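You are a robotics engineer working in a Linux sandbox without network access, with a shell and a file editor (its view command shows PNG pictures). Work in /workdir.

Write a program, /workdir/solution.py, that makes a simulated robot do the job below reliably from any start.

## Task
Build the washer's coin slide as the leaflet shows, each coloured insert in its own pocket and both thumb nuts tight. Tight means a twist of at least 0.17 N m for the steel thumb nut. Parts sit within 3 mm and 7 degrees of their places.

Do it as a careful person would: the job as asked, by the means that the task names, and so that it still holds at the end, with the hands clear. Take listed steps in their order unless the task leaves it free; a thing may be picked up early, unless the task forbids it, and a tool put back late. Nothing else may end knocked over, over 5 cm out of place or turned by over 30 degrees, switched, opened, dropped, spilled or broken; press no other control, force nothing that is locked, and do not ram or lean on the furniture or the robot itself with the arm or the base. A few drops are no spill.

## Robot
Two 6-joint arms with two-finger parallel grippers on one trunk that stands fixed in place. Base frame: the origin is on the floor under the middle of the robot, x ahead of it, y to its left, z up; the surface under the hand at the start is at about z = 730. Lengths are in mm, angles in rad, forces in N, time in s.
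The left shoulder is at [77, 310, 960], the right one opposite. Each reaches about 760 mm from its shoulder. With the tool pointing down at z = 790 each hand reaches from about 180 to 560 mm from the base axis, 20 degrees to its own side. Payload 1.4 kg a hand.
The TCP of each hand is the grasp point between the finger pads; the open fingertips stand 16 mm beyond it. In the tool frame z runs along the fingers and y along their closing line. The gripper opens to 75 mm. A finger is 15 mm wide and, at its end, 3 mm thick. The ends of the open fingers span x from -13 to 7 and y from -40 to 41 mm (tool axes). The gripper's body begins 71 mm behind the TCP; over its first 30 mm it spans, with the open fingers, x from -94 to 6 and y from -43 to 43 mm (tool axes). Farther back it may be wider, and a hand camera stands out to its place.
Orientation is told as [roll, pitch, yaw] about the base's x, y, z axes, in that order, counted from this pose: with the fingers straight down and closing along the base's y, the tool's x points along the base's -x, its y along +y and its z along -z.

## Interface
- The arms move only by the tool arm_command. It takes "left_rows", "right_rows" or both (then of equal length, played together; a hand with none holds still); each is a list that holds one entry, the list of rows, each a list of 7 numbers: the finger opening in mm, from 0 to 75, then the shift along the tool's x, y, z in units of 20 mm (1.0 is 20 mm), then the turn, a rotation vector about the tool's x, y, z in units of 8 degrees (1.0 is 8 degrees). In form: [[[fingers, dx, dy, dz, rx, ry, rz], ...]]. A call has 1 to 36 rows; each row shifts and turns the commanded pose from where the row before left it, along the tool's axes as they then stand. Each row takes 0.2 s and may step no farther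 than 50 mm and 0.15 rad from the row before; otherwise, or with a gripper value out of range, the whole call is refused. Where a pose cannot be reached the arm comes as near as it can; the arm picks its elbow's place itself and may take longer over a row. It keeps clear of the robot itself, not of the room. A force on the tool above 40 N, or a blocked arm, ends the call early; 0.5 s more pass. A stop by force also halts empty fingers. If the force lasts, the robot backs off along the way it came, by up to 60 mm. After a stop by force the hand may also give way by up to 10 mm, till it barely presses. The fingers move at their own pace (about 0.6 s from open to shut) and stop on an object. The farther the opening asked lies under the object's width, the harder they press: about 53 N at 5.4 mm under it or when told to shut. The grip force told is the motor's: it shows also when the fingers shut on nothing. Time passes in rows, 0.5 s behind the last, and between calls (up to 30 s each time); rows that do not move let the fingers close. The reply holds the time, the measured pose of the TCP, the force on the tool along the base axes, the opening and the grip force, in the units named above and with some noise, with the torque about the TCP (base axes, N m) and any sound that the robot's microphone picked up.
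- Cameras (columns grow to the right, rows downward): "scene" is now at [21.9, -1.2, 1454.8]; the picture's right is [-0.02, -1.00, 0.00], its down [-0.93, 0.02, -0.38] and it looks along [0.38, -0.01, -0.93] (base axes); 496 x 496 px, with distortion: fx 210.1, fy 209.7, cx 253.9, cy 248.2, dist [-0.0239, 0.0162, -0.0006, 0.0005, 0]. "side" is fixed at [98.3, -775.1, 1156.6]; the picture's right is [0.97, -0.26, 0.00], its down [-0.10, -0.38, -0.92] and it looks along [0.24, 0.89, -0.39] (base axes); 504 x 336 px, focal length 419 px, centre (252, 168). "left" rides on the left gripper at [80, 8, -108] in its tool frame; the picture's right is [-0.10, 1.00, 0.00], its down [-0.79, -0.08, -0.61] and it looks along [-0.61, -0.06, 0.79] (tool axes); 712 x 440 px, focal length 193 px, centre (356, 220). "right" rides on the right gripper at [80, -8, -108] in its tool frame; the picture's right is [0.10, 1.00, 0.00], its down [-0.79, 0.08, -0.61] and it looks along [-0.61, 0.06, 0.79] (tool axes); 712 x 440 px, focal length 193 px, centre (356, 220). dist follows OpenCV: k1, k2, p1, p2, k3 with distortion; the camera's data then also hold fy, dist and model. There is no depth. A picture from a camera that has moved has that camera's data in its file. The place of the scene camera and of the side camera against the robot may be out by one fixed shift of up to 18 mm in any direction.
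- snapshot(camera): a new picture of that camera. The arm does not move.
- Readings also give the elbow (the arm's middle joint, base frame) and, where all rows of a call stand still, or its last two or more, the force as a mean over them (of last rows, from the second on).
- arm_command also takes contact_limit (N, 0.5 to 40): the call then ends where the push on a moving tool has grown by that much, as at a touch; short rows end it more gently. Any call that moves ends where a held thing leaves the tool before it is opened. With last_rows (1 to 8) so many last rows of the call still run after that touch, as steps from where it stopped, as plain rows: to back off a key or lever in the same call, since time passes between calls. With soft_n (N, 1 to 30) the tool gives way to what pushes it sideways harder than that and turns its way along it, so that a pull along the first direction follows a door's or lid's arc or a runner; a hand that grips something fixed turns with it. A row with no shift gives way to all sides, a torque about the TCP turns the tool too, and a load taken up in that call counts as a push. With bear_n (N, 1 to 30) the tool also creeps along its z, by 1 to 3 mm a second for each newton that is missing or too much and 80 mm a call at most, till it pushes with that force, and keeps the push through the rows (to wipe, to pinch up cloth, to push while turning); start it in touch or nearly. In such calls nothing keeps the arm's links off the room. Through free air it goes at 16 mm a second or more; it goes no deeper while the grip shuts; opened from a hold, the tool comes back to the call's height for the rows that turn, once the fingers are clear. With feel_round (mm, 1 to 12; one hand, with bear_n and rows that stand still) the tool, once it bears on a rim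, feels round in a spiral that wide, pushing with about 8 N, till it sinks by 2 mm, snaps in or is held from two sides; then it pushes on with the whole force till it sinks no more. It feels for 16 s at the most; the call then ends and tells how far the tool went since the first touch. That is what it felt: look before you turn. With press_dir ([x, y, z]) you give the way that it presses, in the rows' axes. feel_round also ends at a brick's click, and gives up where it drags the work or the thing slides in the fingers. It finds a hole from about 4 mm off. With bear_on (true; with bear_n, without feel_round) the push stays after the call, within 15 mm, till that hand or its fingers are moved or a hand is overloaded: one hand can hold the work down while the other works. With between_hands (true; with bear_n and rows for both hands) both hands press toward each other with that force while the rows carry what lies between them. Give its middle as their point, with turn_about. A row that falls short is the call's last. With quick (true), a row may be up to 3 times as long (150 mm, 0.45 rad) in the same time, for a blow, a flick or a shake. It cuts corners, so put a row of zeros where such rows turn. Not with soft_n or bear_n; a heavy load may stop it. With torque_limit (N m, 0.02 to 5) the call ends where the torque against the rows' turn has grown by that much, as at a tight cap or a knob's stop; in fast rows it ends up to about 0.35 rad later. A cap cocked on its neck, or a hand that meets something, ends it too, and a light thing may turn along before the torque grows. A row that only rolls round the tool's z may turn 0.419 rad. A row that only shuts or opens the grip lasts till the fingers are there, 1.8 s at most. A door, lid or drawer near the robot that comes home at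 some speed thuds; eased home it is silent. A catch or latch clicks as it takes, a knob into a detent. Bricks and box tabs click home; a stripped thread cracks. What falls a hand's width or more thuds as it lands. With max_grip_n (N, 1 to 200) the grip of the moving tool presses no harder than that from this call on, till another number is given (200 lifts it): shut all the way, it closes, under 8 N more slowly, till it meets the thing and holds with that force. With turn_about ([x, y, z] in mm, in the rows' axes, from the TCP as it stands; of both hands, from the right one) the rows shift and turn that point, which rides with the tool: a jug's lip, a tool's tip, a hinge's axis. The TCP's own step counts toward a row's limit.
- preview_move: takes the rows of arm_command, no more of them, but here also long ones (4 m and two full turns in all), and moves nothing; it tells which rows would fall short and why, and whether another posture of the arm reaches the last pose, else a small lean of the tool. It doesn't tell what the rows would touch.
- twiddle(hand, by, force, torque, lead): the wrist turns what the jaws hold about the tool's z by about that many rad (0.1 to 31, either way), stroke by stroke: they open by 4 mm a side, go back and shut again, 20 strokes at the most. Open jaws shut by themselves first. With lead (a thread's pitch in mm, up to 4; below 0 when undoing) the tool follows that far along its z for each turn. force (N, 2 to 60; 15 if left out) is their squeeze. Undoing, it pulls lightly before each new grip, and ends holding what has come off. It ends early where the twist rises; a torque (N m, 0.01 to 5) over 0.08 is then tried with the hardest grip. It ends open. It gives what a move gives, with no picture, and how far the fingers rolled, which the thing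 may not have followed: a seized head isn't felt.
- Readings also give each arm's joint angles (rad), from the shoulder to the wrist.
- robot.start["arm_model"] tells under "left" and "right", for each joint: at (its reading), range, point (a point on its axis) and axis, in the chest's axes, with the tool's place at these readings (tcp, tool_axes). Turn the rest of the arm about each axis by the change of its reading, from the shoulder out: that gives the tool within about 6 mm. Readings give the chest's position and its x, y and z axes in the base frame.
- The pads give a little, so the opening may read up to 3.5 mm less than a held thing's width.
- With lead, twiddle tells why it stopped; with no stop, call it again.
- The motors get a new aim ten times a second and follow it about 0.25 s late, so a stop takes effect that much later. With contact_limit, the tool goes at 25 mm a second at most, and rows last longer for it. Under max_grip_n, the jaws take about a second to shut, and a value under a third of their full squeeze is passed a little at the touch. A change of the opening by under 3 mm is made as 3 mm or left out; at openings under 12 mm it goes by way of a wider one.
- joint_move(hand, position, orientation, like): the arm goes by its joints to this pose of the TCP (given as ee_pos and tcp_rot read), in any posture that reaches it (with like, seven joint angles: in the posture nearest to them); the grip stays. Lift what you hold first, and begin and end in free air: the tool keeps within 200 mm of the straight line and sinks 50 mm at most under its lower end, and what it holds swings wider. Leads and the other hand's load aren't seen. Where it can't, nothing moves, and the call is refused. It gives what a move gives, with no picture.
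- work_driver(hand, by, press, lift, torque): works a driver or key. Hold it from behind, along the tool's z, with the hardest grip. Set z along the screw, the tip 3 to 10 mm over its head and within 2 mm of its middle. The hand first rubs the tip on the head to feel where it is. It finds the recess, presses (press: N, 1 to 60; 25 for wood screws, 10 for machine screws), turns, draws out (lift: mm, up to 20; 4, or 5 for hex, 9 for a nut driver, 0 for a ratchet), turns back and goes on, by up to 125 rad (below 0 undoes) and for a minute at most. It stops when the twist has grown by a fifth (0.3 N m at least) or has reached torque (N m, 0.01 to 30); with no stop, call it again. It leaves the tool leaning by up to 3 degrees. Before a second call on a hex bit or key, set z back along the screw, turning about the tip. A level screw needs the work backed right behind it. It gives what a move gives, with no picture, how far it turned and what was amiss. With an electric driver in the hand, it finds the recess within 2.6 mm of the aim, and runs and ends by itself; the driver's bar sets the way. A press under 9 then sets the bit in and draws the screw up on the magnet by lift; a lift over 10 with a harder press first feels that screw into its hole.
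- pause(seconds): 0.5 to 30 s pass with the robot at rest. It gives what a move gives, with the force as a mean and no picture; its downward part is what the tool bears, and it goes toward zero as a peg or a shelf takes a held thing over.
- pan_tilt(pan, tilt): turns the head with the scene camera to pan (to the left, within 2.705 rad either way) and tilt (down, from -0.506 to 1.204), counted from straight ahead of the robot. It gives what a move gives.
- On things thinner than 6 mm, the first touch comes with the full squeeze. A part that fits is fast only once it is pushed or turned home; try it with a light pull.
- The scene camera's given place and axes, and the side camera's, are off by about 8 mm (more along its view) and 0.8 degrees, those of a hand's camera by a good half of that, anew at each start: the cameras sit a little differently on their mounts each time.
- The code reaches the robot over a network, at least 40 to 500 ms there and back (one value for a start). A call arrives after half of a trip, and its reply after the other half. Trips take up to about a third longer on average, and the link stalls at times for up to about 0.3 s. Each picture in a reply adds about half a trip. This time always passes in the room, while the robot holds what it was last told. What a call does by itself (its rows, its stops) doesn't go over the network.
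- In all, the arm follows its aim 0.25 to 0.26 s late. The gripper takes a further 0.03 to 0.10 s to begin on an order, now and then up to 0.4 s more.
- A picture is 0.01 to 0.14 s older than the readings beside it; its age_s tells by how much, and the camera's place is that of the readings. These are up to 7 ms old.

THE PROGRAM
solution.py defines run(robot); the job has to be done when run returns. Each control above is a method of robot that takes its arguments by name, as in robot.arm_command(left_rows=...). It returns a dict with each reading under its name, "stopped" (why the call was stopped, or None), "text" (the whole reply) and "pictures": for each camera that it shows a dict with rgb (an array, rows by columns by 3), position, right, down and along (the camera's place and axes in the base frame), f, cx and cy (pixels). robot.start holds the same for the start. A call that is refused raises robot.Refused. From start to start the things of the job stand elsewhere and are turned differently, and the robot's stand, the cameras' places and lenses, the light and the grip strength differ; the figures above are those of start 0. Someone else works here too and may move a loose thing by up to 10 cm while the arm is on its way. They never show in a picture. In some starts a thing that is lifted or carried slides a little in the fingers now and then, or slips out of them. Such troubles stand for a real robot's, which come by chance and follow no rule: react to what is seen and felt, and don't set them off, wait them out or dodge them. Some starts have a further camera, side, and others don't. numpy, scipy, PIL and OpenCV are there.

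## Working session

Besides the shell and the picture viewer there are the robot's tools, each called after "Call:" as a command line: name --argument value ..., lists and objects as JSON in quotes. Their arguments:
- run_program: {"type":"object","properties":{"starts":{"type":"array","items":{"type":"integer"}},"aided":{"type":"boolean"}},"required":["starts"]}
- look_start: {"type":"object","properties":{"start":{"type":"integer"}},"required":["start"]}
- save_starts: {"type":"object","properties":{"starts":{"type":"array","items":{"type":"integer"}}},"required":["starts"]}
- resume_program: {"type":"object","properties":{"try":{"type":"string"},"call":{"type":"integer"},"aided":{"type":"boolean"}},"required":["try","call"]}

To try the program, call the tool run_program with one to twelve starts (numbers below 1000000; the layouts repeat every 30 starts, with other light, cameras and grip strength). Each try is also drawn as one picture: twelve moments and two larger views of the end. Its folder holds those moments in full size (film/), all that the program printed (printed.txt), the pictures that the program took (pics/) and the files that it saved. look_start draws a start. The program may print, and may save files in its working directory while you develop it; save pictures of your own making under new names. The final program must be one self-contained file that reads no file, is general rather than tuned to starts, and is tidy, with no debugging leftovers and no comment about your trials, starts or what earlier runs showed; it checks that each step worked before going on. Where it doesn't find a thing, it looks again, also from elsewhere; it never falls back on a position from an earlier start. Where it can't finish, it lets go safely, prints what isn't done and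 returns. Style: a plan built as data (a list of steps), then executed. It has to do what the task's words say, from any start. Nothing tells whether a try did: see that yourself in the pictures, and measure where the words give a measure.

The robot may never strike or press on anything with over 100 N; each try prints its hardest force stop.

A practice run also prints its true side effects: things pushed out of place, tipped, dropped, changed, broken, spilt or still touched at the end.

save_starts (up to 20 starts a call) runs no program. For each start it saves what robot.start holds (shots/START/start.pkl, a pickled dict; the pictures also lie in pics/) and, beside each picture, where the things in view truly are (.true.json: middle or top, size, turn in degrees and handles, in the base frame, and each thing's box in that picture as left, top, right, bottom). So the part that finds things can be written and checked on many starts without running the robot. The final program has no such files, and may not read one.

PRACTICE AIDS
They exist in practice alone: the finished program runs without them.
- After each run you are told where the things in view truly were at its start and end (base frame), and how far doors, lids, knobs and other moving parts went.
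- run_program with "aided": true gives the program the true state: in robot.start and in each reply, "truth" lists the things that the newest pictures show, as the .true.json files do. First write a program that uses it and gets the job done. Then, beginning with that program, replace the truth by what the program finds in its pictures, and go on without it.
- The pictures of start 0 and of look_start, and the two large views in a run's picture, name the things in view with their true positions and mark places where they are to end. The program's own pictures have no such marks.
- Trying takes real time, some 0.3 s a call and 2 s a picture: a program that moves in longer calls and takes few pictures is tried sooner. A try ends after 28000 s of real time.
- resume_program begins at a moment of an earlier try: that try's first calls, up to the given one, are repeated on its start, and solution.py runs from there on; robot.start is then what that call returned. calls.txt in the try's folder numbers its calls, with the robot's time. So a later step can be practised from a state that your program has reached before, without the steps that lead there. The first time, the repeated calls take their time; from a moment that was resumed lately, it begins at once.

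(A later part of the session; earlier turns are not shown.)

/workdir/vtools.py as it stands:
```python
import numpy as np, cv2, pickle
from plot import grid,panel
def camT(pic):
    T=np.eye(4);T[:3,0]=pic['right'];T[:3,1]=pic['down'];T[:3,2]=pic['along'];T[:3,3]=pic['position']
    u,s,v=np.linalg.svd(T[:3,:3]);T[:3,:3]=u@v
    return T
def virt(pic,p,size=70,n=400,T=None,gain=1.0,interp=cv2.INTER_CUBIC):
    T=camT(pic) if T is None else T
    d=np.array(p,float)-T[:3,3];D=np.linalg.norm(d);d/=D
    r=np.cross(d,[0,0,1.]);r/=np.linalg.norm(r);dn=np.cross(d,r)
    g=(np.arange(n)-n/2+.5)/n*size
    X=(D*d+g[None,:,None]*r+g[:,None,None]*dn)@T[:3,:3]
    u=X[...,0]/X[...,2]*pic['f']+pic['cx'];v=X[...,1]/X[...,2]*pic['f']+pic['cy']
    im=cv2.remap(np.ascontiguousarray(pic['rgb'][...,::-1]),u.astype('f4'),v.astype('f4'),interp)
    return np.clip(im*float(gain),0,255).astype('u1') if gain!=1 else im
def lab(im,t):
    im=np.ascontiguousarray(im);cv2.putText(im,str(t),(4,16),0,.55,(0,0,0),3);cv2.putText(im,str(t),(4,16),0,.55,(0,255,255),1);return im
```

```bash
cd /workdir && cat src/h_bench.py src/f_views.py src/c_parts.py
```

```text
# ---------------------------------------------------------------- what is known of the bench

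SCATTER = (-260.0, 170.0, -410.0, 380.0)
SURPRISE = np.diag(np.r_[[6.0] * 3, [0.012] * 3] ** 2)
FIXTURE_HEIGHTS = height_map([(FIXTURE, HOME)])
BARE = Terrain(FIXTURE_HEIGHTS)
UNEXPLORED = [(Shape(50.0).box(*SCATTER, 0, 45, edges=()), HOME)]
UNEXPLORED += [(LEAFLET, pose([135, y, TABLE_Z])) for y in (-80, 80)]


def spots(bounds, step, height):
    """A grid of points at a height over the fixture."""
    points = np.array(list(product(np.arange(*bounds[:2], step), np.arange(*bounds[2:], step), [height])), float)
    points[:, 2] += FIXTURE_HEIGHTS[cells(points)]
    return points


LOG = []


def overlap(a, b):
    return any(p.kind.shape.holds(apply(inv(p.T) @ q.T, 0.7 * q.kind.points + 0.3 * q.kind.middle), -1).any()
               for p, q in ((a, b), (b, a)))


class Bench:
    """The arms, the parts and the pictures of them, all in the work frame."""

    def __init__(self, robot, wanted):
        self.robot, self.wanted = robot, wanted
        self.arms = [Arm(robot, hand) for hand in SIDE]
        self.parts, self.pictures, self.obstacles = [], [], UNEXPLORED
        self.printed = [raised(rectangle(*label[:4]), label[4]) for label in LABELS]
        self.active, self.base = None, HOME

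    def bodies(self, *left_out):
        return [(FIXTURE, HOME)] + [part.body() for part in self.parts if part.resting and part not in left_out]

    def terrain(self, *left_out):
        deck = (DECK, self.base @ pose([4, 0, 2]))
        return Terrain(height_map(self.bodies(*left_out)[1:] + self.obstacles + [deck], FIXTURE_HEIGHTS))

    def park(self, arm):
        """Takes an arm out to its own side."""
        place = pose([230, 480 * SIDE[arm.hand], 960], tool_turn(0.8 * SIDE[arm.hand]))
        arm.travel(arm.model.base @ place, self.terrain(), 40)
        self.active = None

    def use(self, arm):
        """Only one arm is over the board at a time."""
        if self.active not in (None, arm):
            self.park(self.active)
        self.active = arm

    def find_board(self, data):
        board, agreement = locate_board(Picture(data))
        self.base = inv(board)
        for arm in self.arms:
            arm.model = Calibration(arm.hand, board)
        return agreement

    def localise(self, arm, picture, caution=2.0):
        """Fits a picture's camera to the fixture, and lets the arm's calibration learn from it."""
        expected, doubt = arm.model.expect(picture.stance)
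        gripper = [(gripper_shape(picture.opening), inv(arm.model.mount))]
        picture.mask(gripper + ([(arm.held.kind.shape, arm.held.in_view)] if arm.held else []), 4)
        best = 0.3, expected, None
        for handicap, wide in ((0, caution * doubt), (0.08, caution * doubt + SURPRISE)):
            picture.pose = expected
            rough_camera_pose(picture, wide)
            H, b, fit = align_camera(picture, [(FIXTURE, HOME)], self.bodies()[1:], expected, wide)
            best = max(best, (fit - handicap, picture.pose, (H, b)), key=lambda x: x[0])
            if fit > 0.85 * arm.usual_fit:
                break
        (picture.fit, picture.pose, equations), picture.thin_edges = best, None
        picture.mask(gripper, 2)
        if equations:
            arm.model.learn(picture, *equations)

    def tour(self, arm, views):
        self.use(arm)
        terrain, pictures, arm.opening = self.terrain(), [], FULL_OPENING
        for view in views:
            arm.travel(view, terrain, 30)
            pictures.append(arm.snapshot())
        return pictures

    def calibrate(self, arm):
        """Shows the fixture to an arm's camera from several postures."""
        features = np.vstack([spots(PLINTH, 35, 3), spots(BOARD, 110, 3)])
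        pictures = []
        for lowest in (165, 190, 150):
            pictures += self.tour(arm, choose_views(arm, self.terrain(), features, None, 5, lowest))
            twist, H, _ = locate_fingers(pictures, CAMERA_MOUNT[arm.hand], FULL_OPENING)
            for _ in range(3):
                arm.model = Calibration(arm.hand, arm.model.board, (twist, H))
                for k in RANDOM.permutation(len(pictures)):
                    self.localise(arm, pictures[k], 3.0)
                fits = np.sort([picture.fit for picture in pictures])
                if fits[len(fits) // 4] > 0.45:
                    arm.usual_fit = np.median(fits)
                    return pictures
        raise Unfinished("the %s hand's camera did not recognise the housing" % arm.hand)

    def missing(self):
        missing = list(self.wanted)
        for part in self.parts:
            missing.remove(part.kind)
        return missing

    def admit(self, found, least):
        """Takes the best of the found parts for those that are missing."""
        for part in sorted(found, key=lambda p: -p.fit):
            if part.kind in self.missing() and part.fit > least and not any(overlap(part, p) for p in self.parts):
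                self.parts.append(part)

    def discover(self, bounds, pictures, hints=()):
        """Searches a region of the pictures for the parts that are missing."""
        wanted, found, clues = self.missing(), [], None
        for kind in dict.fromkeys(wanted):
            terrain = self.terrain()
            clues = clues or Clues(pictures, bounds, self.bodies(), self.printed, terrain)
            places = [point for other, point in hints if other is kind] + list(clues.places(kind, terrain))
            for k, point in enumerate(places[:wanted.count(kind) + 12]):
                closeup = Closeup(kind, best_pictures(pictures, point, terrain, 6), point, max(16, kind.radius / 2.5),
                                  self.bodies(), terrain)
                part = closeup.search()
                if part.fit > 0.14:
                    found.append(closeup.either_way(part))
                LOG.append((kind, point, k, part))
                self.admit([p for p in found if p.kind is kind], max(0.42 - 0.025 * k, 0.3))
                if kind not in self.missing():
                    break
            if kind.radius > 50:
                clues = None
        self.admit(found, 0.15)

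    def survey(self, arm, points, known, count, lowest):
        """New pictures of the points, from places that add to the known pictures."""
        pictures = self.tour(arm, choose_views(arm, self.terrain(), points, known, count, lowest))
        for picture in pictures:
            self.localise(arm, picture)
        return pictures

    def balance_colours(self, arm, pictures):
        """Colours are judged against the board's wood, as the same camera shows it."""
        points = spots(BOARD, 12, 0)
        points = points[~inside(points, PLINTH, -10)]
        arm.wood += np.median(np.vstack([p.tints(p.project(points)[p.shows(p.project(points))]) for p in pictures]), 0)

    def explore(self):
        """Finds the board, calibrates the arms and looks for the parts."""
        self.find_board(self.robot.start["pictures"]["scene"])
        for arm in self.arms:
            self.park(arm)
        self.find_board(self.robot.snapshot(camera="scene")["pictures"]["scene"])
        for arm in self.arms:
            pictures, points = self.calibrate(arm), spots(SCATTER, 30, 12)
            points = points[points[:, 1] * SIDE[arm.hand] > -60]
            pictures += self.survey(arm, points, self.pictures + pictures, 7, 105)
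            for picture in pictures:
                self.localise(arm, picture)
            self.balance_colours(arm, pictures)
            self.pictures += pictures
        self.base = pose(sum(arm.model.errors[:3] for arm in self.arms) * [1 / 3, 1 / 2, 0]) @ self.base
        leaflet = locate_leaflet(self.pictures)
        self.obstacles = [(LEAFLET, leaflet)]
        self.printed += [apply(leaflet, LEAFLET.solids[0][1]), apply(self.base, DECK.solids[0][1]),
                         raised(rectangle(-600, TABLE[0], -900, 900), TABLE_Z)]
        self.discover(SCATTER, self.pictures, [(PLATE, np.r_[HOLDER, 21])])

    def audit(self, pictures):
        """Forgets the loose parts that new pictures show to be gone."""
        for part in [p for p in self.parts if p.resting and not p.built_in]:
            near = [p for p in pictures if np.linalg.norm(p.pose[:3, 3] - part.middle()) < 240]
            closeup = Closeup(part.kind, best_pictures(near, part.middle(), BARE, 4), part.middle(), 8,
                              self.bodies(part), BARE)
            if sum(outline.share for outline in closeup.outlines(part.T)) > 0.8:
                if closeup.align(part.T, doubts(np.eye(3), [1] * 3, [1 / part.kind.radius] * 3)).fit < 0.35 * part.fit:
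                    note("gone", part.kind.name, part.middle())
                    self.parts.remove(part)

    def search_region(self, bounds):
        """Looks at a region afresh, for the parts that are missing."""
        points, pictures = spots(bounds, 25, 12), []
        sides = apply(self.arms[0].model.board, points)[:, 1]
        for arm in sorted(self.arms, key=lambda arm: arm is not self.active):
            own = points[sides * SIDE[arm.hand] > -60]
            if (sides * SIDE[arm.hand] > 0).mean() > 0.25:
                pictures += self.survey(arm, own, pictures, 3 + len(own) // 60, 95)
        self.audit(pictures)
        self.discover(bounds, pictures)
        note("searched", np.array(bounds), [k.name for k in self.missing()])


# ---------------------------------------------------------------- choosing where to look from

def sight_lines(cameras, points, sample, terrain, near=170):
    """Direction from each camera to each point, and how sharply it shows there (0 where it is hidden)."""
    rays = (points - cameras[:, None, :3, 3]).astype(np.float32)
    local = rays @ cameras[:, :3, :3].astype(np.float32)
    distance = np.linalg.norm(rays, axis=2)
    visible = sample.shows(sample.pixels(local)) & (local[..., 2] > 0.5 * distance)
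    directions = rays / distance[..., None]
    for back in (22, 32, 45, 65):
        passing = points.astype(np.float32) - back * directions
        visible &= terrain.heights[cells(passing)] < passing[..., 2]
    return directions, visible * np.minimum(-1.6 * directions[..., 2], 1) / np.maximum(distance / near, 1) ** 3


def choose_views(arm, terrain, points, pictures, count, lowest):
    """Tool poses whose pictures add most to what the given ones show of the points.

    With no list of pictures, each view is to show all the points, well within its frame."""
    foot, poses = arm.model.foot, []
    low, high = points[:, :2].min(0) - [160, 110], points[:, :2].max(0) + [20, 110]
    turns = np.array([tool_turn(yaw, tilt) for yaw, tilt in product((-1.4, -0.7, 0, 0.7, 1.4), (-0.3, 0.05, 0.4, 0.7))])
    for x, y, z in product(np.arange(low[0], high[0], 40), np.arange(low[1], high[1], 40), (lowest, lowest + 45)):
        poses.append(np.tile(pose([x, y, z]), (len(turns), 1, 1)))
        poses[-1][:, :3, :3] = rz(math.atan2(y - foot[1], x - foot[0])) @ turns
    poses = np.concatenate(poses)
    q, room = arm.model.reach(poses)
    good = (room > 0.12) & (q[:, 0] < 1.0) & (q[:, 2] < 2.65)
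    good[good] = terrain.depth(poses[good], gripper_points(FULL_OPENING), 2) < -0.4 * lowest
    poses, q = poses[good], q[good]
    if not len(poses):
        return []
    sample = Picture(arm.robot.start["pictures"][arm.hand])
    sample.mask([(gripper_shape(FULL_OPENING), inv(arm.model.mount))], 40 if pictures is None else 16)
    near = min(170, lowest + 65)
    directions, sharpness = sight_lines(poses @ arm.model.mount, points, sample, terrain, near)
    known = np.tile(0.03 * np.eye(3), (len(points), 1, 1))

    def take_in(d, s):
        known[:] += s[:, None, None] * (np.eye(3) - d[:, :, None] * d[:, None, :])

    for picture in pictures or []:
        take_in(*(x[0] for x in sight_lines(picture.pose[None], points, picture, terrain, near)))
    chosen = []
    for _ in range(count):
        doubt = np.linalg.inv(known).astype(np.float32)
        along = (directions.swapaxes(0, 1) @ doubt * directions.swapaxes(0, 1)).sum(2).T
        gain = np.log1p(sharpness * (np.trace(doubt, axis1=1, axis2=2) - along)).sum(1)
        novelty = np.min([np.linalg.norm(q - q[k], axis=1) for k in chosen] + [np.full(len(q), 1.5)], 0)
        chosen.append((gain * (novelty + (0.3 if pictures is None else 3))).argmax())
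        if pictures is not None:
            take_in(directions[chosen[-1]], sharpness[chosen[-1]])
    ordered, last = [], arm.q
    while chosen:
        ordered.append(chosen.pop(np.abs(q[chosen] - last).max(1).argmin()))
        last = q[ordered[-1]]
    return list(poses[ordered])


# ---------------------------------------------------------------- the parts
# A part's frame has its origin under its middle, and z up as it is built in; round parts have z along their axis.

QUARTER = math.pi / 2


class Kind:
    """A sort of part.

    tint: mean and spread of its redness, blueness and brightness against the board's wood.
    rests: the ways in which it lies, each with the range of headings that look different.
    grips: pairs of faces to hold it by: the axis across them, their block, and points for the pads to aim at.
    flips: half turns that change nothing. lookalikes: turns that change little.
    weight: in N, where it counts, with the x of the point of balance."""

    def __init__(self, name, shape, tint, rests, grips, flips=(), lookalikes=(), weight=(0, 0), is_round=False):
        self.name, self.shape, self.tint, self.rests = name, shape, np.reshape(tint, (2, 3)), rests
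        self.grips, (self.weight, self.balance), self.is_round = grips, weight, is_round
        self.points = shape.skin()
        self.middle = (self.points.min(0) + self.points.max(0)) / 2
        self.radius = np.linalg.norm(self.points - self.middle, axis=1).max()
        self.lookalikes = [self.about_middle(turn) for turn in lookalikes]
        spins = np.arange(24 if is_round else 1) * 15 * DEG
        self.symmetries = np.array([self.about_middle(turn @ rz(a)) for turn in (np.eye(3), *flips) for a in spins])

    def about_middle(self, turn):
        return pose(self.middle - turn @ self.middle, turn)

    def likeness(self, tints):
        """From 0 to 1: how well tints (..., 3) agree with the kind's."""
        return 1 / (1 + (((tints - self.tint[0]) / self.tint[1]) ** 2).sum(-1) / 6) ** 2


class Part:
    """One part, where it is, and how sure that is (the covariance of a twist about its middle)."""

    def __init__(self, kind, T, doubt=None, fit=0.0):
        self.kind, self.T, self.doubt, self.fit = kind, T, doubt, fit
        self.resting, self.built_in, self.inspected, self.in_view = True, False, False, None

    def body(self):
        return self.kind.shape, self.T

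    def middle(self):
        return apply(self.T, self.kind.middle)


def roller_shape():
    return Shape(2.5).post(0, 0, 9, 0, 18).ring(0, 0, 3.7, 18).ring(0, 0, 3.7, 0, -1)


def carrier_shape():
    shape = Shape(3.5).box(-101, 101, -29, 29, 0, 12.8, chamfer=1.5).box(87.8, 101, -23.1, 23.1, 12.8, 33.6)
    shape.rim(-90.8, -77.1, -7, 7, 12.8).rim(-67, -15, -6.64, 6.64, 12.8)
    for x, y in product((7, 53), (-19, 0, 19)):
        shape.rim(x - 13.5, x + 13.5, y - 4.6, y + 4.6, 12.8)
    return shape


def ratchet_shape():
    """Of the teeth's ridges, only the outer two stand out in a picture."""
    shape = Shape(2.5).box(-25.5, 25.5, -6, 6, 0, 18, chamfer=1.5, edges=("low", "side"))
    for side, (x, z) in product((-1, 1), ((25.5, 18), (21, 21))):
        shape.line(np.array([side * x, -6, z]), np.array([side * x, 6, z]), UP, np.array([side, 0, 0]))
    for x in range(-21, 22, 6):
        ends = [np.array([[x - 3, y, 18], [x, y, 21], [x + 3, y, 18]], float) for y in (-6, 6)]
        shape.solid(*ends, ())
        for end, k in product(ends, (0, 2)):
            shape.line(end[k], end[1], unit([0, end[0, 1], 0]), unit([k - 1, 0, 1]))
    return shape


def insert_shape(slotted):
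    shape = Shape(2.0).box(-13, 13, -4, 4, 0, 27, chamfer=1.5)
    return shape.rim(-11.5, 11.5, -2, 2, 27) if slotted else shape


def cover_shape():
    shape = Shape(4.0).box(-71, 71, -50, 50, 0, 6).box(-39, 12.8, -8, 8, 6, 26).rim(-35.1, 8.9, -3.05, 3.05, 26)
    return shape.ring(26, 40, 3.75, 6).ring(26, -40, 3.75, 6)


def nut_shape():
    return Shape(2.5).post(0, 0, 7, 0, 5.6).post(0, 0, 12.3, 5.6, 16.3).ring(0, 0, 2.6, 16.3).ring(0, 0, 2.6, 0, -1)


def along(axis, *places):
    return [place * np.eye(3)[axis] for place in places]


UPRIGHT, ON_FACE, ON_SIDE, ON_HEAD = np.eye(3), rx(QUARTER), ry(QUARTER), rx(math.pi)
HALF_TURN = [rz(math.pi)]
SLAB = dict(rests=[(UPRIGHT, math.pi), (ON_FACE, QUARTER)], lookalikes=[ry(k * QUARTER) for k in (1, 2, 3)])
INSERT_BLOCK, PLATE_BLOCK = (-13, 13, -4, 4, 1.5, 27), (-21.5, 21.5, -2.5, 2.5, 0, 42)

ROLLER = Kind("guide roller", roller_shape(), [-0.15, 0.25, 0.0, 0.06, 0.08, 0.2], [(UPRIGHT, 0), (ON_SIDE, math.pi)],
              [(1, (-3.5, 3.5, -9, 9, 0, 18), along(2, 9, 12))], flips=[ON_HEAD], is_round=True)
CARRIER = Kind("coin carrier", carrier_shape(), [-0.16, 0.2, -0.3, 0.1, 0.15, 0.5], [(UPRIGHT, 2 * math.pi)],
               [(1, (-101, 101, -29, 29, 1.5, 12.8), [(x, 0, 6) for x in (10, 14, 6, 18, 2)])], lookalikes=HALF_TURN,
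               weight=(1.9, 12))
RATCHET = Kind("ratchet bar", ratchet_shape(), [0.1, -0.5, -0.75, 0.1, 0.18, 0.35],
               [(UPRIGHT, math.pi), (ON_FACE, math.pi)],
               [(axis, (-25.5, 25.5, -6, 6, 1.5, 18.5), along(2, 11, 15, 7)) for axis in (1, 0)],
               flips=HALF_TURN, lookalikes=[ON_HEAD])
SPRING = Kind("return spring", Shape(2.5).post(0, 0, 7.5, 0, 43), [0.5, 0.14, -0.9, 0.2, 0.15, 0.3], [(ON_SIDE, math.pi)],
              [(1, (-3.5, 3.5, -7.5, 7.5, 0, 43), along(2, 21.5, 26, 32))], flips=[ON_HEAD], is_round=True)
YELLOW, BLUE, GREEN, BLACK = (
    Kind(name + " insert", insert_shape(name != "black"), tint, flips=HALF_TURN, **SLAB,
         grips=[(0, INSERT_BLOCK, along(2, 19, 14, 23)), (1, INSERT_BLOCK, along(2, 19, 14, 23)),
                (2, (-13, 13, -4, 4, 0, 27), along(2, 13.5))])
    for name, tint in (("yellow", [0.05, -0.8, -0.4, 0.1, 0.2, 0.35]), ("blue", [-0.33, 0.65, -0.8, 0.15, 0.17, 0.35]),
                       ("green", [-0.6, -0.14, -0.55, 0.15, 0.15, 0.35]),
                       ("black", [-0.06, 0.12, -1.15, 0.11, 0.14, 0.35])))
COVER = Kind("chute cover", cover_shape(), [-0.44, 0.55, -0.1, 0.1, 0.1, 0.3], [(UPRIGHT, 2 * math.pi)],
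             [(0, (-39, 12.8, -8, 8, 6, 26), [(-13.1, 0, 16)]), (1, (-39, 12.8, -8, 8, 6, 26), [(-2, 0, 16)])],
             lookalikes=HALF_TURN, weight=(1.3, -2))
NUT = Kind("thumb nut", nut_shape(), [-0.1, 0.15, -0.45, 0.1, 0.17, 0.4],
           [(UPRIGHT, 0), (ON_HEAD, 0), (ON_SIDE, 2 * math.pi), (ry(46.6 * DEG), 2 * math.pi)],
           [(1, (-4.5, 4.5, -12.3, 12.3, 5.6, 16.3), along(2, 11))], lookalikes=[ON_HEAD], is_round=True)
PLATE = Kind("price plate", Shape(2.5).box(*PLATE_BLOCK), [-0.05, 0.14, -0.15, 0.1, 0.12, 0.3], **SLAB,
             grips=[(axis, PLATE_BLOCK, along(2, 30, 35)) for axis in (1, 0)])
```

```bash
cd /workdir && cat src/g_find.py src/c_models.py
```

```text
# ---------------------------------------------------------------- finding parts

def locate_leaflet(pictures):
    """Pose of the leaflet, whose paper is brighter than what lies around it."""
    corners, following = LEAFLET_OUTLINE, np.roll(LEAFLET_OUTLINE, -1, 0)
    border = np.linspace(corners, following, 14)[1:-1]
    inward = unit(np.roll(following, -1, 0) - following)

    def contrast(places, gap):
        pairs = np.array([border + gap * inward, border - gap * inward]).reshape(-1, 3)
        total, points = 0, twisted(pairs, places @ LEVEL, np.zeros(3)).reshape(len(places), 2, -1, 3)
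        for picture in pictures:
            pixels = picture.project(points)
            light = np.log(pick(picture.rgb, pixels).min(-1) + 10.0)
            total += (np.clip(light[:, 0] - light[:, 1], -0.3, 0.3) * picture.shows(pixels).all(1)).sum(1)
        return total

    grid = np.array(list(product(range(100, 300, 14), range(-200, 201, 16), np.arange(-0.24, 0.25, 0.08))))
    place = grid[contrast(grid, 12).argmax()]
    place = place + climb(lambda v: contrast(place + v, 5), [8, 10, 0.04], 8, 100)[0]
    return pose([*place[:2], 0], rz(place[2]))


def best_pictures(pictures, point, terrain, count):
    """The pictures that show a point best, from different sides."""
    lines = [sight_lines(p.pose[None], point[None], p, terrain, 110) for p in pictures]
    directions, sharpness = np.array([d[0, 0] for d, _ in lines]), np.array([s[0, 0] for _, s in lines]) ** 0.6
    chosen = []
    while len(chosen) < count and sharpness.max(initial=0) > 0:
        k = sharpness.argmax()
        chosen.append(pictures[k])
        sharpness = sharpness * np.minimum(np.linalg.norm(directions - directions[k], axis=1) / 0.6, 1)
    return chosen


def clearances(kind, T, heights):
    points = apply(T, kind.points)
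    return points[:, 2] - heights[cells(points)]


def offset_from(part, T):
    """The distance and the angle by which a part lies off a pose."""
    kind = part.kind
    turns = (inv(part.T) @ T @ kind.symmetries)[:, :3, :3]
    cosines = turns[:, 2, 2] if kind.is_round else (np.trace(turns, axis1=1, axis2=2) - 1) / 2
    return np.linalg.norm(part.middle() - apply(T, kind.middle)), math.acos(np.clip(cosines.max(), -1, 1))


def apart(part, T):
    distance, angle = offset_from(part, T)
    return distance + 0.8 * part.kind.radius * angle


def levelled(kind, T):
    """The nearest pose in which the part could lie on a level surface."""
    up = T[2, :3]
    if kind.is_round:
        out = unit([up[0] + 1e-9, up[1], 0])
        options = [UP, -UP] + [rest[2, 2] * UP + math.hypot(*rest[2, :2]) * out for rest, _ in kind.rests]
    else:
        options = np.vstack([np.eye(3), -np.eye(3)])
    nearest = T[:3, :3] @ max(options, key=lambda v: v @ up)
    axis = np.cross(nearest, UP)
    return nudged(T, np.r_[0, 0, 0, unit(axis) * math.asin(np.linalg.norm(axis))], apply(T, kind.middle))


class Closeup:
    """What several pictures show around one place; poses of a kind of part are tried against them."""

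    def __init__(self, kind, pictures, point, reach, others, terrain, colour_weight=0.5):
        self.kind, self.point, self.reach, self.heights = kind, point, reach, terrain.supports
        self.cuts = [picture.around(point, 0.8 * kind.radius + reach) for picture in pictures]
        self.others, self.colour_weight = others, colour_weight
        self.grains = {}

    def outlines(self, T):
        outlines = (Outline(cut, self.kind.shape, T, self.others) for cut in self.cuts)
        return [outline for outline in outlines if len(outline.rows) > 3]

    def scorer(self, T, blur, outlines):
        """A function that tells how well the edges fit under twists of the pose T; blur is in mm."""
        terms, pivot, total = [], apply(T, self.kind.middle), 1e-6
        for outline in outlines:
            cut = outline.picture
            if (cut, blur) not in self.grains:
                self.grains[cut, blur] = np.clip(cut.grain(max(blur * cut.scale, 0.8)), -1, 1)
            points, expected = outline.template(T)
            step = len(points) // 90 + 1
            terms.append((cut, points[::step], step * expected[::step].astype(np.float32).ravel()))
            total += np.linalg.norm(expected, axis=1).sum() / max(outline.share, 0.5) ** 0.5

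        def score(twists):
            return sum((pick(self.grains[cut, blur], cut.project(twisted(points, twists, pivot)))
                       .reshape(len(twists), -1) @ expected for cut, points, expected in terms),
                       np.zeros(len(twists))) / total

        return score

    def tint(self, T, outlines):
        middle = apply(T, self.kind.middle)
        return np.median([np.median(o.picture.tints(o.picture.project(0.6 * apply(T, o.rows[:, :3]) + 0.4 * middle)), 0)
                          for o in outlines], 0)

    def sweep(self, rest, headings):
        """The best place and heading for a part that lies in one way."""
        kind, step = self.kind, max(2.4, self.kind.radius / 12)
        side = np.arange(-self.reach, self.reach + 0.1, step)
        shifts = np.array([[x, y, 0] for x, y in product(side, side) if math.hypot(x, y) < 1.15 * self.reach])
        found = []
        for heading in np.linspace(0, headings, int(headings * kind.radius / (2.6 * step)) + 1, endpoint=False):
            T = pose(self.point, rz(heading) @ rest) @ pose(-kind.middle)
            points = apply(T, kind.points)
            low = points[points[:, 2] < points[:, 2].min() + 3]
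            ground = self.heights[cells(low[::len(low) // 24 + 1] + shifts[:, None])] - points[:, 2].min()
            levels = np.c_[ground.max(1), ground.mean(1)].T
            T[2, 3] += levels[1].mean()
            twists = np.zeros((2, len(shifts), 6))
            twists[..., :2], twists[..., 2] = shifts[:, :2], levels - levels[1].mean()
            twists = np.vstack([twists[0], twists[1][levels[0] > levels[1] + 1.5]])
            scores = self.scorer(T, 0.8 * step, self.outlines(T))(twists)
            found.append((scores.max(), pose(twists[scores.argmax(), :3]) @ T))
        return sorted(found, key=lambda x: -x[0])

    def home_in(self, T, spread):
        """Improves a pose that may be off by about spread mm."""
        while spread > 1.2:
            scale = np.r_[spread, spread, 0.7 * spread, [1.2 * spread / self.kind.radius] * 3]
            score = self.scorer(T, round(0.7 * spread, 1), self.outlines(T))
            step = climb(lambda v: score(v) - 0.003 * ((v / scale) ** 2).sum(1), scale, 7, 100)[0]
            T, spread = nudged(T, step, apply(T, self.kind.middle)), spread / 2.2
        return T

    def align(self, T, doubt, widest=1.7, start=None):
        """Fits the edges; T is the expected pose and doubt its covariance."""
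        pivot, prior, found = apply(T, self.kind.middle), np.linalg.inv(doubt), T if start is None else start
        for k, spread in enumerate(spreads(widest)):
            if k % 3 == 0:
                outlines = self.outlines(found)
            if not outlines:
                return Part(self.kind, T, doubt)
            H, b, _ = edge_equations([(outline, found) for outline in outlines], pivot, spread)
            found = nudged(found, np.linalg.solve(H + prior, b - prior @ twist_between(found, T, pivot)), pivot)
        part = Part(self.kind, found, np.linalg.inv(H + prior))
        part.edge_fit, part.tint = self.scorer(found, 0.5, outlines)(np.zeros((1, 6)))[0], self.tint(found, outlines)
        part.fit = part.edge_fit * self.kind.likeness(part.tint) ** self.colour_weight
        return part

    def track(self, T, doubt, wide):
        """Fits a part that should be at T, unless it fits clearly better somewhere within a wider doubt."""
        near, root, pivot, start = self.align(T, doubt), np.linalg.cholesky(wide), apply(T, self.kind.middle), T
        for share in (1.0, 0.4):
            score = self.scorer(start, share * max(2.0, self.kind.radius / 25), self.outlines(start))
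            step = climb(lambda v: score(v @ root.T) - 0.005 * (v * v).sum(1), np.full(6, share), 8, 120)[0]
            start = nudged(start, root @ step, pivot)
        far = max((self.align(T, wide, start=x) for x in (T, start)), key=lambda p: p.fit - 0.015 * apart(p, T))
        note("  track", near.fit, far.fit, twist_between(far.T, T, pivot))
        return far if far.fit > 1.2 * near.fit + 0.04 + 0.015 * min(apart(far, T), 8) else near

    def rest(self, T):
        """Fits the pose of a part that lies on something, level if the pictures agree."""
        kind = self.kind
        free = self.align(T, np.diag(np.r_[[2.0] * 3, [2.5 / kind.radius] * 3] ** 2))
        level = levelled(kind, free.T)
        gaps = clearances(kind, level, self.heights)
        level[2, 3] -= gaps[gaps > -4.5].min(initial=20)
        if apart(free, level) < 5:
            flat = self.align(level, np.diag(np.r_[2, 2, 0.1, np.array([0.1, 0.1, 2.5]) / kind.radius] ** 2))
            if flat.fit > 0.9 * free.fit:
                return flat
        gaps = clearances(kind, free.T, self.heights)
        free.fit *= 0.95 * np.mean(gaps > -2.5) ** 2 / (1 + (max(gaps.min() - 2, 0) / 3) ** 2)
        return free

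    def either_way(self, part):
        """The part, or the turn of it that fits better; on the board, parts seldom stand on their heads."""
        def merit(option):
            return option.fit * (1.6 if option.T[2, 2] > 0.85 and option.middle()[2] > 4 else 1)

        return max([part] + [self.rest(part.T @ turn) for turn in self.kind.lookalikes], key=merit)

    def search(self):
        """The likeliest pose of a part here."""
        found = sorted((x for rest in self.kind.rests for x in self.sweep(*rest)[:2]), key=lambda x: -x[0])
        spread = max(2.4, self.kind.radius / 12)
        parts = [self.rest(self.home_in(T, spread)) for score, T in found[:3] if score >= 0.85 * found[0][0]]
        return max(parts, key=lambda part: part.fit, default=Part(self.kind, HOME))


def loose_edges(picture, bodies, printed):
    """How densely the picture shows edges that neither the known bodies nor the printed sheets account for."""
    unexplained = np.ones_like(picture.free)
    for outline in printed:
        fill(unexplained, picture, apply(inv(picture.pose), outline), 3)
    for shape, T in bodies:
        rows = shape.seen_from(apply(inv(T), picture.pose[:3, 3]))
        ends = apply(T, rows[:, None, :3] + rows[:, None, 3:6] * rows[:, None, 6:] * [[-0.6], [0.6]])
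        ends = ends[((ends - picture.pose[:3, 3]) @ picture.pose[:3, 2]).min(1) > 20]
        cv2.polylines(unexplained, list(np.round(picture.project(ends)).astype(np.int32)), False, 0, 3)
    strength = np.linalg.norm(picture.grain(0.4), axis=2)
    picture.thin_edges = None
    return cv2.GaussianBlur(unexplained * np.clip(4 * strength - 1.8, 0, 1), (0, 0), 4)


class Clues:
    """Colours and loose edges that the pictures show just over the surfaces of a region."""

    STEP = 4.0

    def __init__(self, pictures, bounds, bodies, printed, terrain):
        axes = [np.arange(*bounds[k:k + 2], self.STEP) for k in (0, 2)]
        self.pictures, self.size = pictures, (len(axes[0]), len(axes[1]))
        self.points = raised(np.array(list(product(*axes))), 0)
        self.points[:, 2] = terrain.heights[cells(self.points)] + 7
        self.tints = np.array([p.tints(p.project(self.points)) for p in pictures])
        self.edges = np.sqrt([pick(loose_edges(p, bodies, printed), p.project(self.points)) for p in pictures])

    def places(self, kind, terrain):
        """Where a part of a kind may lie, the likeliest place first."""
        weights = np.array([sight_lines(p.pose[None], self.points, p, terrain)[1][0] for p in self.pictures]) ** 0.6
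        vacant = self.points[:, 2] > terrain.heights[cells(self.points)]
        weights *= vacant * (self.points[:, 2] < 80) / (weights.sum(0) + 0.1)
        colour, edges = (cv2.GaussianBlur((weights * x).sum(0).reshape(self.size), (0, 0), kind.radius / 3.5 / self.STEP)
                         for x in (kind.likeness(self.tints), self.edges))
        promise = colour ** (1 + (kind.radius > 50)) * edges ** 2
        peaks = np.flatnonzero((promise >= cv2.dilate(promise, np.ones((5, 5), np.uint8))) & (promise > 0))
        return self.points[peaks[np.argsort(-promise.ravel()[peaks])]]


# ---------------------------------------------------------------- the work place
# The work frame has its origin on the board, midway between the two studs; x points away from the robot.

BOARD_HEIGHT = 740.0
TABLE_Z, FLOOR_Z = -10.0, 20.0
BOARD = (-230.0, 110.0, -355.0, 305.0)
TABLE = (-257.0, 460.0, -620.0, 580.0)
PLINTH = (-62.0, 62.0, -139.0, 109.0)
HOUSING = (-49.0, 49.0, -126.0, 100.6)
PINS = [(38.6, 30.0), (38.6, -30.0), (-38.6, 30.0), (-38.6, -30.0)]
STUDS = [(40.0, 0.0), (-40.0, 0.0)]
PILLAR_TOP, STUD_TOP = 46.2, 63.5
HOLDER = (-121.8, -290.3)
LABELS = [(-225.1, -211.0, -85.2, 35.0, 0.0), (-60.3, -51.0, -50.2, 20.1, 7.9)]


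def fixture_shape():
    """The board with its wooden rests, and the housing on its green plinth."""
    shape = Shape(6.0).box(*BOARD, TABLE_Z, 0).rim(*LABELS[0])
    shape.spacing = 3.5
    for y in (-210.2, -290.2):
        shape.box(-69.6, 49.8, y - 18.8, y + 18.8, 0, 7.8)
        for x in (-60, -10, 40):
            shape.rim(x - 4.8, x + 4.8, y - 13.8, y + 13.8, 7.8)
    x, y = HOLDER
    for side in (-1, 1):
        shape.box(*sorted((x + side * 3.1, x + side * 9.1)), y - 28.1, y + 28.1, 0, 11.6)
        shape.box(x - 3.1, x + 3.1, *sorted((y + side * 22.1, y + side * 28.1)), 0, 11.6, edges=("high",))
    for x0, x1, y in ((-195, -105, 141.8), (-195, -105, 239.8), (-200, -133.2, 33.0), (-200, -133.2, -107.1)):
        shape.box(x0, x1, y - 3.8, y + 3.8, 0, 7.6)
    shape.box(*PLINTH, 0, 7.9).rim(*LABELS[1]).box(*HOUSING, 7.9, FLOOR_Z)
    shape.box(-49, 49, 92.4, 100.6, FLOOR_Z, 46.0).box(-6.2, 6.2, 21.7, 33.3, FLOOR_Z, 28.8)
    for side in (-1, 1):
        shape.box(*sorted((side * 30.4, side * 36.6)), -126.0, -51.4, FLOOR_Z, 29.0)
    shape.spacing = 2.5
    for x, y in PINS:
        shape.post(x, y, 2.9, FLOOR_Z, 45.0)
    for x, y in STUDS:
        shape.post(x, y, 6.85, FLOOR_Z, PILLAR_TOP).post(x, y, 2.9, PILLAR_TOP, STUD_TOP)
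    for x, y in product((-29.1, -9.2, 9.2, 29.1), (52.0, 86.1)):
        shape.box(x - 1.3, x + 1.3, y - 3, y + 3, FLOOR_Z, 27.0)
    for x, y in product((-44.0, -24.0), (143.0, 177.0, 228.0, 262.0)):
        shape.box(x - 1.3, x + 1.3, y - 3, y + 3, 0, 7.3)
    return shape


FIXTURE = fixture_shape()

# ---------------------------------------------------------------- the gripper

# Along a finger: z, x of its back edge, x of its front face, thickness.
FINGER = np.array([[16, -5.0, 5.9, 2.7], [12, -9.2, 5.8, 3.5], [4, -16.3, 6.0, 4.9], [-6, -23.7, 5.5, 7.0],
                   [-18, -36.0, 6.2, 10.2], [-32, -57.0, 6.2, 16.2], [-44, -77.0, 6.0, 21.7],
                   [-54, -92.0, 7.0, 24.2], [-71, -94.0, 7.0, 25.0]])
FULL_OPENING = 75.0
CAMERA_MOUNT = {"left": pose([80.92, 8.28, -107.58], rot([-0.4969, -0.5476, 1.6012])),
                "right": pose([79.86, -7.46, -107.56], rot([-0.5341, -0.4838, 1.4144]))}


def finger_section(row, side, opening):
    z, back, front, thickness = row
    return raised(rectangle(back, front, side * opening / 2, side * (opening / 2 + thickness)), z)


@lru_cache(maxsize=None)
def gripper_shape(opening):
    """What the gripper hides from its camera, with the outline of its fingers as edges."""
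    shape = Shape(2.0).box(-94, 10, -48, 48, -101, -60, edges=()).box(-84, -4, -38, 38, -220, -101, edges=())
    for side in (-1, 1):
        sections = [finger_section(row, side, opening) for row in FINGER]
        for low, high in zip(sections, sections[1:]):
            shape.solid(low, high, ())
        outline = [s[2] for s in sections[6::-1]] + [sections[0][1]]
        outline += [s[0] for s in sections[:5]] if opening > 40 else []
        for a, b in zip(outline, outline[1:]):
            shape.line(a, b, unit([1, 0, -1]), unit([1, 0, -1]))
    return shape


@lru_cache(maxsize=None)
def gripper_points(opening):
    """Points over the gripper and its camera: x, y, z and the level of the terrain that each has to clear."""
    points = []
    for z in (16, 12, 8, 3, -3, -10, -19, -30, -42, -54, -68):
        back, front, thickness = (np.interp(-z, -FINGER[:, 0], FINGER[:, k]) for k in (1, 2, 3))
        level = 0 if z > -15 else 1
        across = np.linspace(back - 1, front + 0.5, 2 + int((front - back) / (7 + 8 * level)))
        for x, y, side in product(across, (0.8, thickness), (-1, 1)):
            points.append([x, side * (opening / 2 + y), z, level])
    for x, y, z in product((-94, -69, -44, -19, 6), (-43, -15, 15, 43), (-71, -101)):
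        points.append([x, y, z, 2])
    for (x, y), z in product(circle(-44, 0, 40, 8), (-130, -165, -200)):
        points.append([x, y, z, 2])
    for x, y, z in product((70, 87, 104), (-20, 0, 20), (-100, -130)):
        points.append([x + (4 if z < -110 else 0), y, z + (x > 100) * -8, 2])
    points += [[x, 0, -120, 2] for x in (25, 48)]
    return np.array(points)


# ---------------------------------------------------------------- heights, for keeping clear of things

GROUND_CORNER, GROUND_CELLS = np.array([-720.0, -800.0]), (1200, 1600)
SIDE_MARGINS, HEIGHT_MARGINS = (1, 4, 10), np.array([0.8, 3.0, 6.0])


def cells(points):
    i = np.clip((points[..., 0] - GROUND_CORNER[0]).astype(np.int32), 0, GROUND_CELLS[0] - 1)
    return i, np.clip((points[..., 1] - GROUND_CORNER[1]).astype(np.int32), 0, GROUND_CELLS[1] - 1)


def stamp(heights, shape, T):
    """Raises a map of heights (1 mm cells) to the top of the shape."""
    for planes, corners, _, _ in shape.solids:
        corners, planes = apply(T, corners), planes @ inv(T)
        (i0, j0), (i1, j1) = cells(corners.min(0) - 1), cells(corners.max(0) + 2)
        x = (np.arange(i0, i1) + GROUND_CORNER[0] + 0.5)[:, None].astype(np.float32)
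        y = (np.arange(j0, j1) + GROUND_CORNER[1] + 0.5)[None, :].astype(np.float32)
        top, bottom = np.full((i1 - i0, j1 - j0), corners[:, 2].max(), np.float32), corners[:, 2].min()
        for a, b, c, d in planes:
            level = -(a * x + b * y + d - 0.3 * math.hypot(a, b)) / (c if abs(c) > 1e-4 else 1e-4)
            top, bottom = (top, np.maximum(bottom, level)) if c <= -1e-4 else (np.minimum(top, level), bottom)
        patch = heights[i0:i1, j0:j1]
        np.maximum(patch, np.where(top >= bottom, top, TABLE_Z), out=patch, casting="unsafe")
    return heights


def height_map(bodies, start=None):
    heights = np.full(GROUND_CELLS, TABLE_Z, np.float32) if start is None else start.copy()
    for shape, T in bodies:
        stamp(heights, shape, T)
    return heights


class Terrain:
    """A map of heights: as it is, a little shrunk, and widened by a few margins."""

    def __init__(self, heights):
        self.heights, self.supports = heights, cv2.erode(heights, np.ones((3, 3), np.uint8))
        self.levels = np.stack([cv2.dilate(heights, cv2.getStructuringElement(cv2.MORPH_ELLIPSE, (2 * m + 1,) * 2))
                                for m in SIDE_MARGINS])

    def depth(self, poses, points, wider=0):
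        """How far the points, carried by each of the poses, would have to rise to be clear."""
        poses, own = poses.astype(np.float32), points[:, 3].astype(int)
        placed = points[:, :3].astype(np.float32) @ poses[..., :3, :3].swapaxes(-1, -2) + poses[..., None, :3, 3]
        i, j = cells(placed)
        return (self.levels[np.minimum(own + wider, 2), i, j] + HEIGHT_MARGINS[own] - placed[..., 2]).max(-1)


def deck_shape():
    """The robot's own deck, mast and shoulders, in the base frame."""
    shape = Shape(50.0).box(-160, 155, -445, 445, 790, 851, edges=()).box(-160, 60, -70, 70, 700, 1400, edges=())
    for y in (-300, 300):
        shape.box(-20, 95, y - 60, y + 60, 851, 940, edges=()).box(-20, 118, y - 65, y + 65, 940, 1000, edges=())
    return shape


def meets_body(tools, opening, margin):
    """Which of the tool poses, given in the base frame, bring the gripper within a margin of the robot's body."""
    points, met = gripper_points(round(opening))[:, :3], tools[:, 0, 3] < 330
    met[met] = DECK.holds(points @ tools[met, :3, :3].swapaxes(1, 2) + tools[met, None, :3, 3], margin).any(-1)
    return met


DECK = deck_shape()
LEAFLET_OUTLINE = np.array([[0, -210, 0], [0, 210, 0], [148.5, 210, 257], [148.5, -210, 257]])
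LEAFLET = Shape(50.0).solid(raised(rectangle(-9, 170, -213, 213), TABLE_Z), raised(rectangle(148, 170, -213, 213), 262), ())
```

```bash
cd /workdir && cat lib.py t34.py t27.py t35.py
```

```text
import glob,pickle,json,time,sys,os
for f in sorted(glob.glob('/workdir/src/[a-w]_*.py')): exec(compile(open(f).read(),f,'exec'))
from vtools import lab,grid,panel
np.set_printoptions(precision=2,suppress=True,linewidth=200)
def truth0(s): return json.load(open(glob.glob(f'/workdir/shots/{s}/pics/*scene*.true.json')[0]))['things']
def true_fixture(th):
    p=[t for t in th if t['name']=='price plate'][0];R=rz((p['yaw']+90)*DEG)
    return pose(np.r_[p['centre'][:2],740]-R@[*HOLDER,0],R)
def zoomed(pic,bodies,p,size,n=400,gain=1.,cols=((255,0,255),(0,255,0),(255,255,0),(0,0,255))):
    T=pic.pose;d=np.array(p,float)-T[:3,3];D=np.linalg.norm(d);d/=D;r=unit(np.cross(d,[0,0,1.]));dn=np.cross(d,r)
    g=(np.arange(n)-n/2+.5)/n*size;X=T[:3,3]+D*d+g[None,:,None]*r+g[:,None,None]*dn
    im=np.ascontiguousarray(np.clip(pick(pic.rgb,pic.project(X),cv2.INTER_CUBIC)[...,::-1]*gain,0,255).astype('u1'))
    for k,(s,F) in enumerate(bodies):
        Y=apply(F,Outline(pic,s,F,[b for j,b in enumerate(bodies) if j!=k]).rows[:,:3])-T[:3,3]
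        for a,b in np.c_[Y@r,Y@dn]/np.maximum(Y@d,1)[:,None]*D/size*n+n/2-.5:
            if 0<a<n and 0<b<n: cv2.circle(im,(int(a*8),int(b*8)),8,cols[k%len(cols)],-1,cv2.LINE_AA,3)
    return im
def whole(pic,bodies,s=1.):
    im=np.ascontiguousarray(pic.rgb[...,::-1]).copy();im[pic.free==0]=im[pic.free==0]//2+60;im=cv2.resize(im,None,fx=s,fy=s,interpolation=cv2.INTER_CUBIC)
    for sh,F in bodies:
        for a,b in (pic.project(apply(F,Outline(pic,sh,F).rows[:,:3]))+.5)*s-.5: cv2.circle(im,(int(a*8),int(b*8)),4,(255,0,255),-1,cv2.LINE_AA,3)
    return im
def load_pics(d):
    out={}
    for h,v in d['pics'].items():
        out[h]=[]
        for x in v: p=Picture.__new__(Picture);p.__dict__.update(x);p.thin_edges=None;out[h].append(p)
    return out
def load_bench(run):
    d=pickle.load(open(f'/workdir/runs/{run}/log.pkl','rb'));b=Bench.__new__(Bench);b.parts=[];b.obstacles=UNEXPLORED;b.active=None;b.pictures=[];b.arms=[]
    for x in d['pics']: p=Picture.__new__(Picture);p.__dict__.update(x);b.pictures.append(p)
    for x in d['models']:
        m=Calibration.__new__(Calibration);m.__dict__.update(x);a=Arm.__new__(Arm);a.model=m;a.hand=m.hand;a.load=NO_LOAD;a.held=None;a.usual_fit=.6;m.local=HOME;a.q=np.array([.3,0,1.7,1.2,1.5,0]);b.arms.append(a)
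    return b
def prep(b):
    for k,p in enumerate(b.pictures):
        p.wood=np.zeros(3);p.__dict__.pop('tints',None);p.number=getattr(p,'number',k)
    pts=spots(BOARD,12,0);pts=pts[~inside(pts,PLINTH,-10)]
    for a in b.arms:
        P=[p for p in b.pictures if p.hand==a.hand]
        if isinstance(a.model.sightings,list):
            old=a.model.sightings;a.model.sightings={p.number:x for p in P for x in old if x[0] is p.stance}
        w=np.median(np.vstack([p.tints(p.project(pts)[p.shows(p.project(pts))]) for p in P]),0)
        for p in P: p.wood=w
        a.wood=w
    return b
KINDS={'coin carrier':CARRIER,'guide roller':ROLLER,'return spring':SPRING,'ratchet bar':RATCHET,'yellow coin insert':YELLOW,'black blank insert':BLACK,'blue coin insert':BLUE,'green coin insert':GREEN,'chute cover':COVER,'price plate':PLATE}
def true_parts(s):
    th=truth0(s);B=true_fixture(th)
    return [(KINDS[t['name']],apply(inv(B),t['centre']),t['yaw']*DEG-math.atan2(B[1,0],B[0,0]),t['tilt']) for t in th]
def grid(ims,n,f):
    h=max(i.shape[0] for i in ims);w=max(i.shape[1] for i in ims);g=np.zeros((h*((len(ims)+n-1)//n),w*min(n,len(ims)),3),'u1')
    for k,i in enumerate(ims): g[k//n*h:k//n*h+i.shape[0],k%n*w:k%n*w+i.shape[1]]=i
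    cv2.imwrite(f,g)
def ready(run):
    """bench with second-pass poses, leaflet; cached"""
    b=prep(load_bench(run));f=f'/workdir/runs/{run}/ready.pkl'
    if os.path.exists(f):
        d=pickle.load(open(f,'rb'))
        for p,T in zip(b.pictures,d['poses']): p.pose=T
        for a,m in zip(b.arms,d['models']): a.model.__dict__.update(m)
    else:
        for a in b.arms:
            for p in b.pictures:
                if p.hand==a.hand: b.localise(a,p)
        d=dict(poses=[p.pose for p in b.pictures],L=locate_leaflet(b.pictures),models=[a.model.__dict__ for a in b.arms]);pickle.dump(d,open(f,'wb'))
    for p in b.pictures: p.__dict__.pop('hues',None)
    b.obstacles=[(LEAFLET,d['L'])];b.printed=[raised(rectangle(*l[:4]),l[4]) for l in LABELS]+[apply(d['L'],LEAFLET.solids[0][1]),apply(inv(b.arms[0].model.board),DECK.solids[0][1]),raised(rectangle(-600,TABLE[0],-900,900),TABLE_Z)];b.L=d['L']
    return b
RUNS=sorted([os.path.basename(r) for r in glob.glob('/workdir/runs/014_*')+glob.glob('/workdir/runs/017_*')+glob.glob('/workdir/runs/018_*')+glob.glob('/workdir/runs/019_*')],key=lambda r:int(r.split('start')[1]))
def pmap(f,xs):
    from multiprocessing import Pool
    cv2.setNumThreads(1)
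    with Pool(2) as P: return P.map(f,xs,1)
BYNAME={k.name:k for k in list(KINDS.values())+[NUT]}
def with_found(run):
    b=ready(run);b.parts=[Part(BYNAME[n],T,None,f) for n,T,f,_ in pickle.load(open(f'/workdir/runs/{run}/found.pkl','rb'))['parts']];return b
def runof(s): return [r for r in RUNS if r.endswith('start%d'%s)][-1]
RUNS=[r for r in RUNS if r[:3] in('014','017')]
def load_log(run):
    d=pickle.load(open(f'/workdir/runs/{run}/log.pkl','rb'));P={}
    for n,x in d['pics'].items():
        p=Picture.__new__(Picture);p.__dict__.update(x);p.rgb=cv2.imdecode(x['rgb'],-1);p.free=cv2.imdecode(x['free'],-1);P[n]=p
    d['P']=P;return d
from lib import *
def tiltof(T): return round(math.acos(np.clip(-T[2,2],-1,1))/DEG*(1 if T[2,0]>0 else -1))
def go(run):
    b=with_found(run);s=run.split('start')[1];out=[];t=time.time()
    for st in PLAN:
        c=[p for p in b.parts if p.kind is st.kind and not p.built_in]
        if not c: out.append(st.kind.name[:4]+' -');continue
        p=c[0];terr=b.terrain(p);txt=st.kind.name.split()[-1 if st.kind in(ROLLER,CARRIER,SPRING,COVER,NUT,PLATE) else 0][:4]
        for k in range(5):
            m=plan_move(p,st.goals(),b.arms,terr)
            if m is None:
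                g=grasps_of(p.kind);txt+=' NONE(pick %.1f goal %.1f)'%(g.costs_at(spun_level(p.kind,p.T),b.arms,terr)[0].min(),min(g.costs_at(T,b.arms,terr)[0].min() for T,_ in st.goals()));break
            if k==0: txt+=' %.0f'%m.cost
            txt+=' %s%d>%d'%(m.arm.hand[0].upper(),tiltof(p.T@m.grasp),tiltof(m.target@m.grasp));p.T=m.target
            if m.final: break
        p.T=st.goal;p.built_in=True
        if 'NONE' in txt or k or m.cost>5: out.append(txt)
    print(s,b.arms[0].model.board[:2,3].round(),'%.0fs'%(time.time()-t),' | '.join(out),flush=True)
if __name__=='__main__':
    t=time.time()
    for k in BYNAME.values(): g=grasps_of(k);print(k.name,g.variants.shape[:2],end='; ')
    print(time.time()-t)
    pmap(go,sys.argv[1:] or RUNS)
from lib import *
WANT=[COVER,CARRIER,PLATE,BLUE,GREEN,SPRING,SPRING,YELLOW,YELLOW,RATCHET,BLACK,BLACK]+[ROLLER]*4+[NUT,NUT]
def go(run,show=False):
    b=ready(run);s=int(run.split('start')[1]);del LOG[:];t1=time.time()
    miss=b.discover(WANT,SCATTER,b.pictures,[(PLATE,np.r_[HOLDER,21])]);tp=true_parts(s);bad=[];ims=[];terr=b.terrain()
    for p in b.parts:
        tilt=round(math.acos(np.clip(p.T[2,2],-1,1))/DEG)
        if p.kind is NUT:
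            flag=tilt>3 or p.fit<.33
            if flag: bad.append(f'nut {p.middle().round()} t{tilt} f{p.fit:.2f}')
        else:
            e,c,yaw,tl=min(((np.linalg.norm(c-p.middle()),c,yaw,tl) for k,c,yaw,tl in tp if k is p.kind),key=lambda x:x[0])
            if p.kind is SPRING: tilt=abs(90-tilt)
            if p.kind is ROLLER: tilt=min(tilt,180-tilt)
            dy=abs(wrap(math.atan2(p.T[1,0],p.T[0,0])-yaw))/DEG if p.kind in(COVER,CARRIER) else 0
            flag=e>6 or abs(tilt-tl)>8 or p.fit<.3 or dy>5
            if flag: bad.append(f'{p.kind.name[:7]} e{e:.0f} t{tilt}/{tl} f{p.fit:.2f}')
        if flag:
            ims+=[lab(zoomed(q,[p.body()],p.middle(),p.kind.radius*2.2+14,130),f'{s} {p.kind.name[:8]}') for q in (best_pictures(b.pictures,p.middle(),b.terrain(p),3)*3)[:2]]
    wrong=[(l[3].fit,l[0].name) for l in LOG if not any(p.kind is l[0] and np.linalg.norm(p.middle()-l[3].middle())<p.kind.radius for p in b.parts)]
    print(s,'%.0fs'%(time.time()-t1),len(LOG),'MISS',[k.name for k in miss],'| '.join(bad),'| false %.2f %s'%max(wrong),flush=True)
    pickle.dump(dict(parts=[(p.kind.name,p.T,p.fit,p.tint) for p in b.parts]),open(f'runs/{run}/found.pkl','wb'))
    return ims
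if __name__=='__main__':
    grid(sum(pmap(go,sys.argv[1:] or RUNS),[])[:96],12,'v/a.png')
from lib import *
for s in range(30):
    B=true_fixture(truth0(s));t=''
    try:
        P=pickle.load(open(f'/workdir/runs/{runof(s)}/found.pkl','rb'))['parts']
        t=' '.join('(%.0f %.0f %.0f up%.2f f%.2f)'%(*T[:3,3],T[2,2],f) for n,T,f,_ in P if 'nut' in n)
    except Exception as e: pass
    odd=[(k.name.split()[0],round(tl)) for k,c,y,tl in true_parts(s) if tl>5 and k is not SPRING]
    print(s,B[:2,3].round(),round(math.degrees(math.atan2(B[1,0],B[0,0]))),t,odd)
print(truth0(0)[:2])
```

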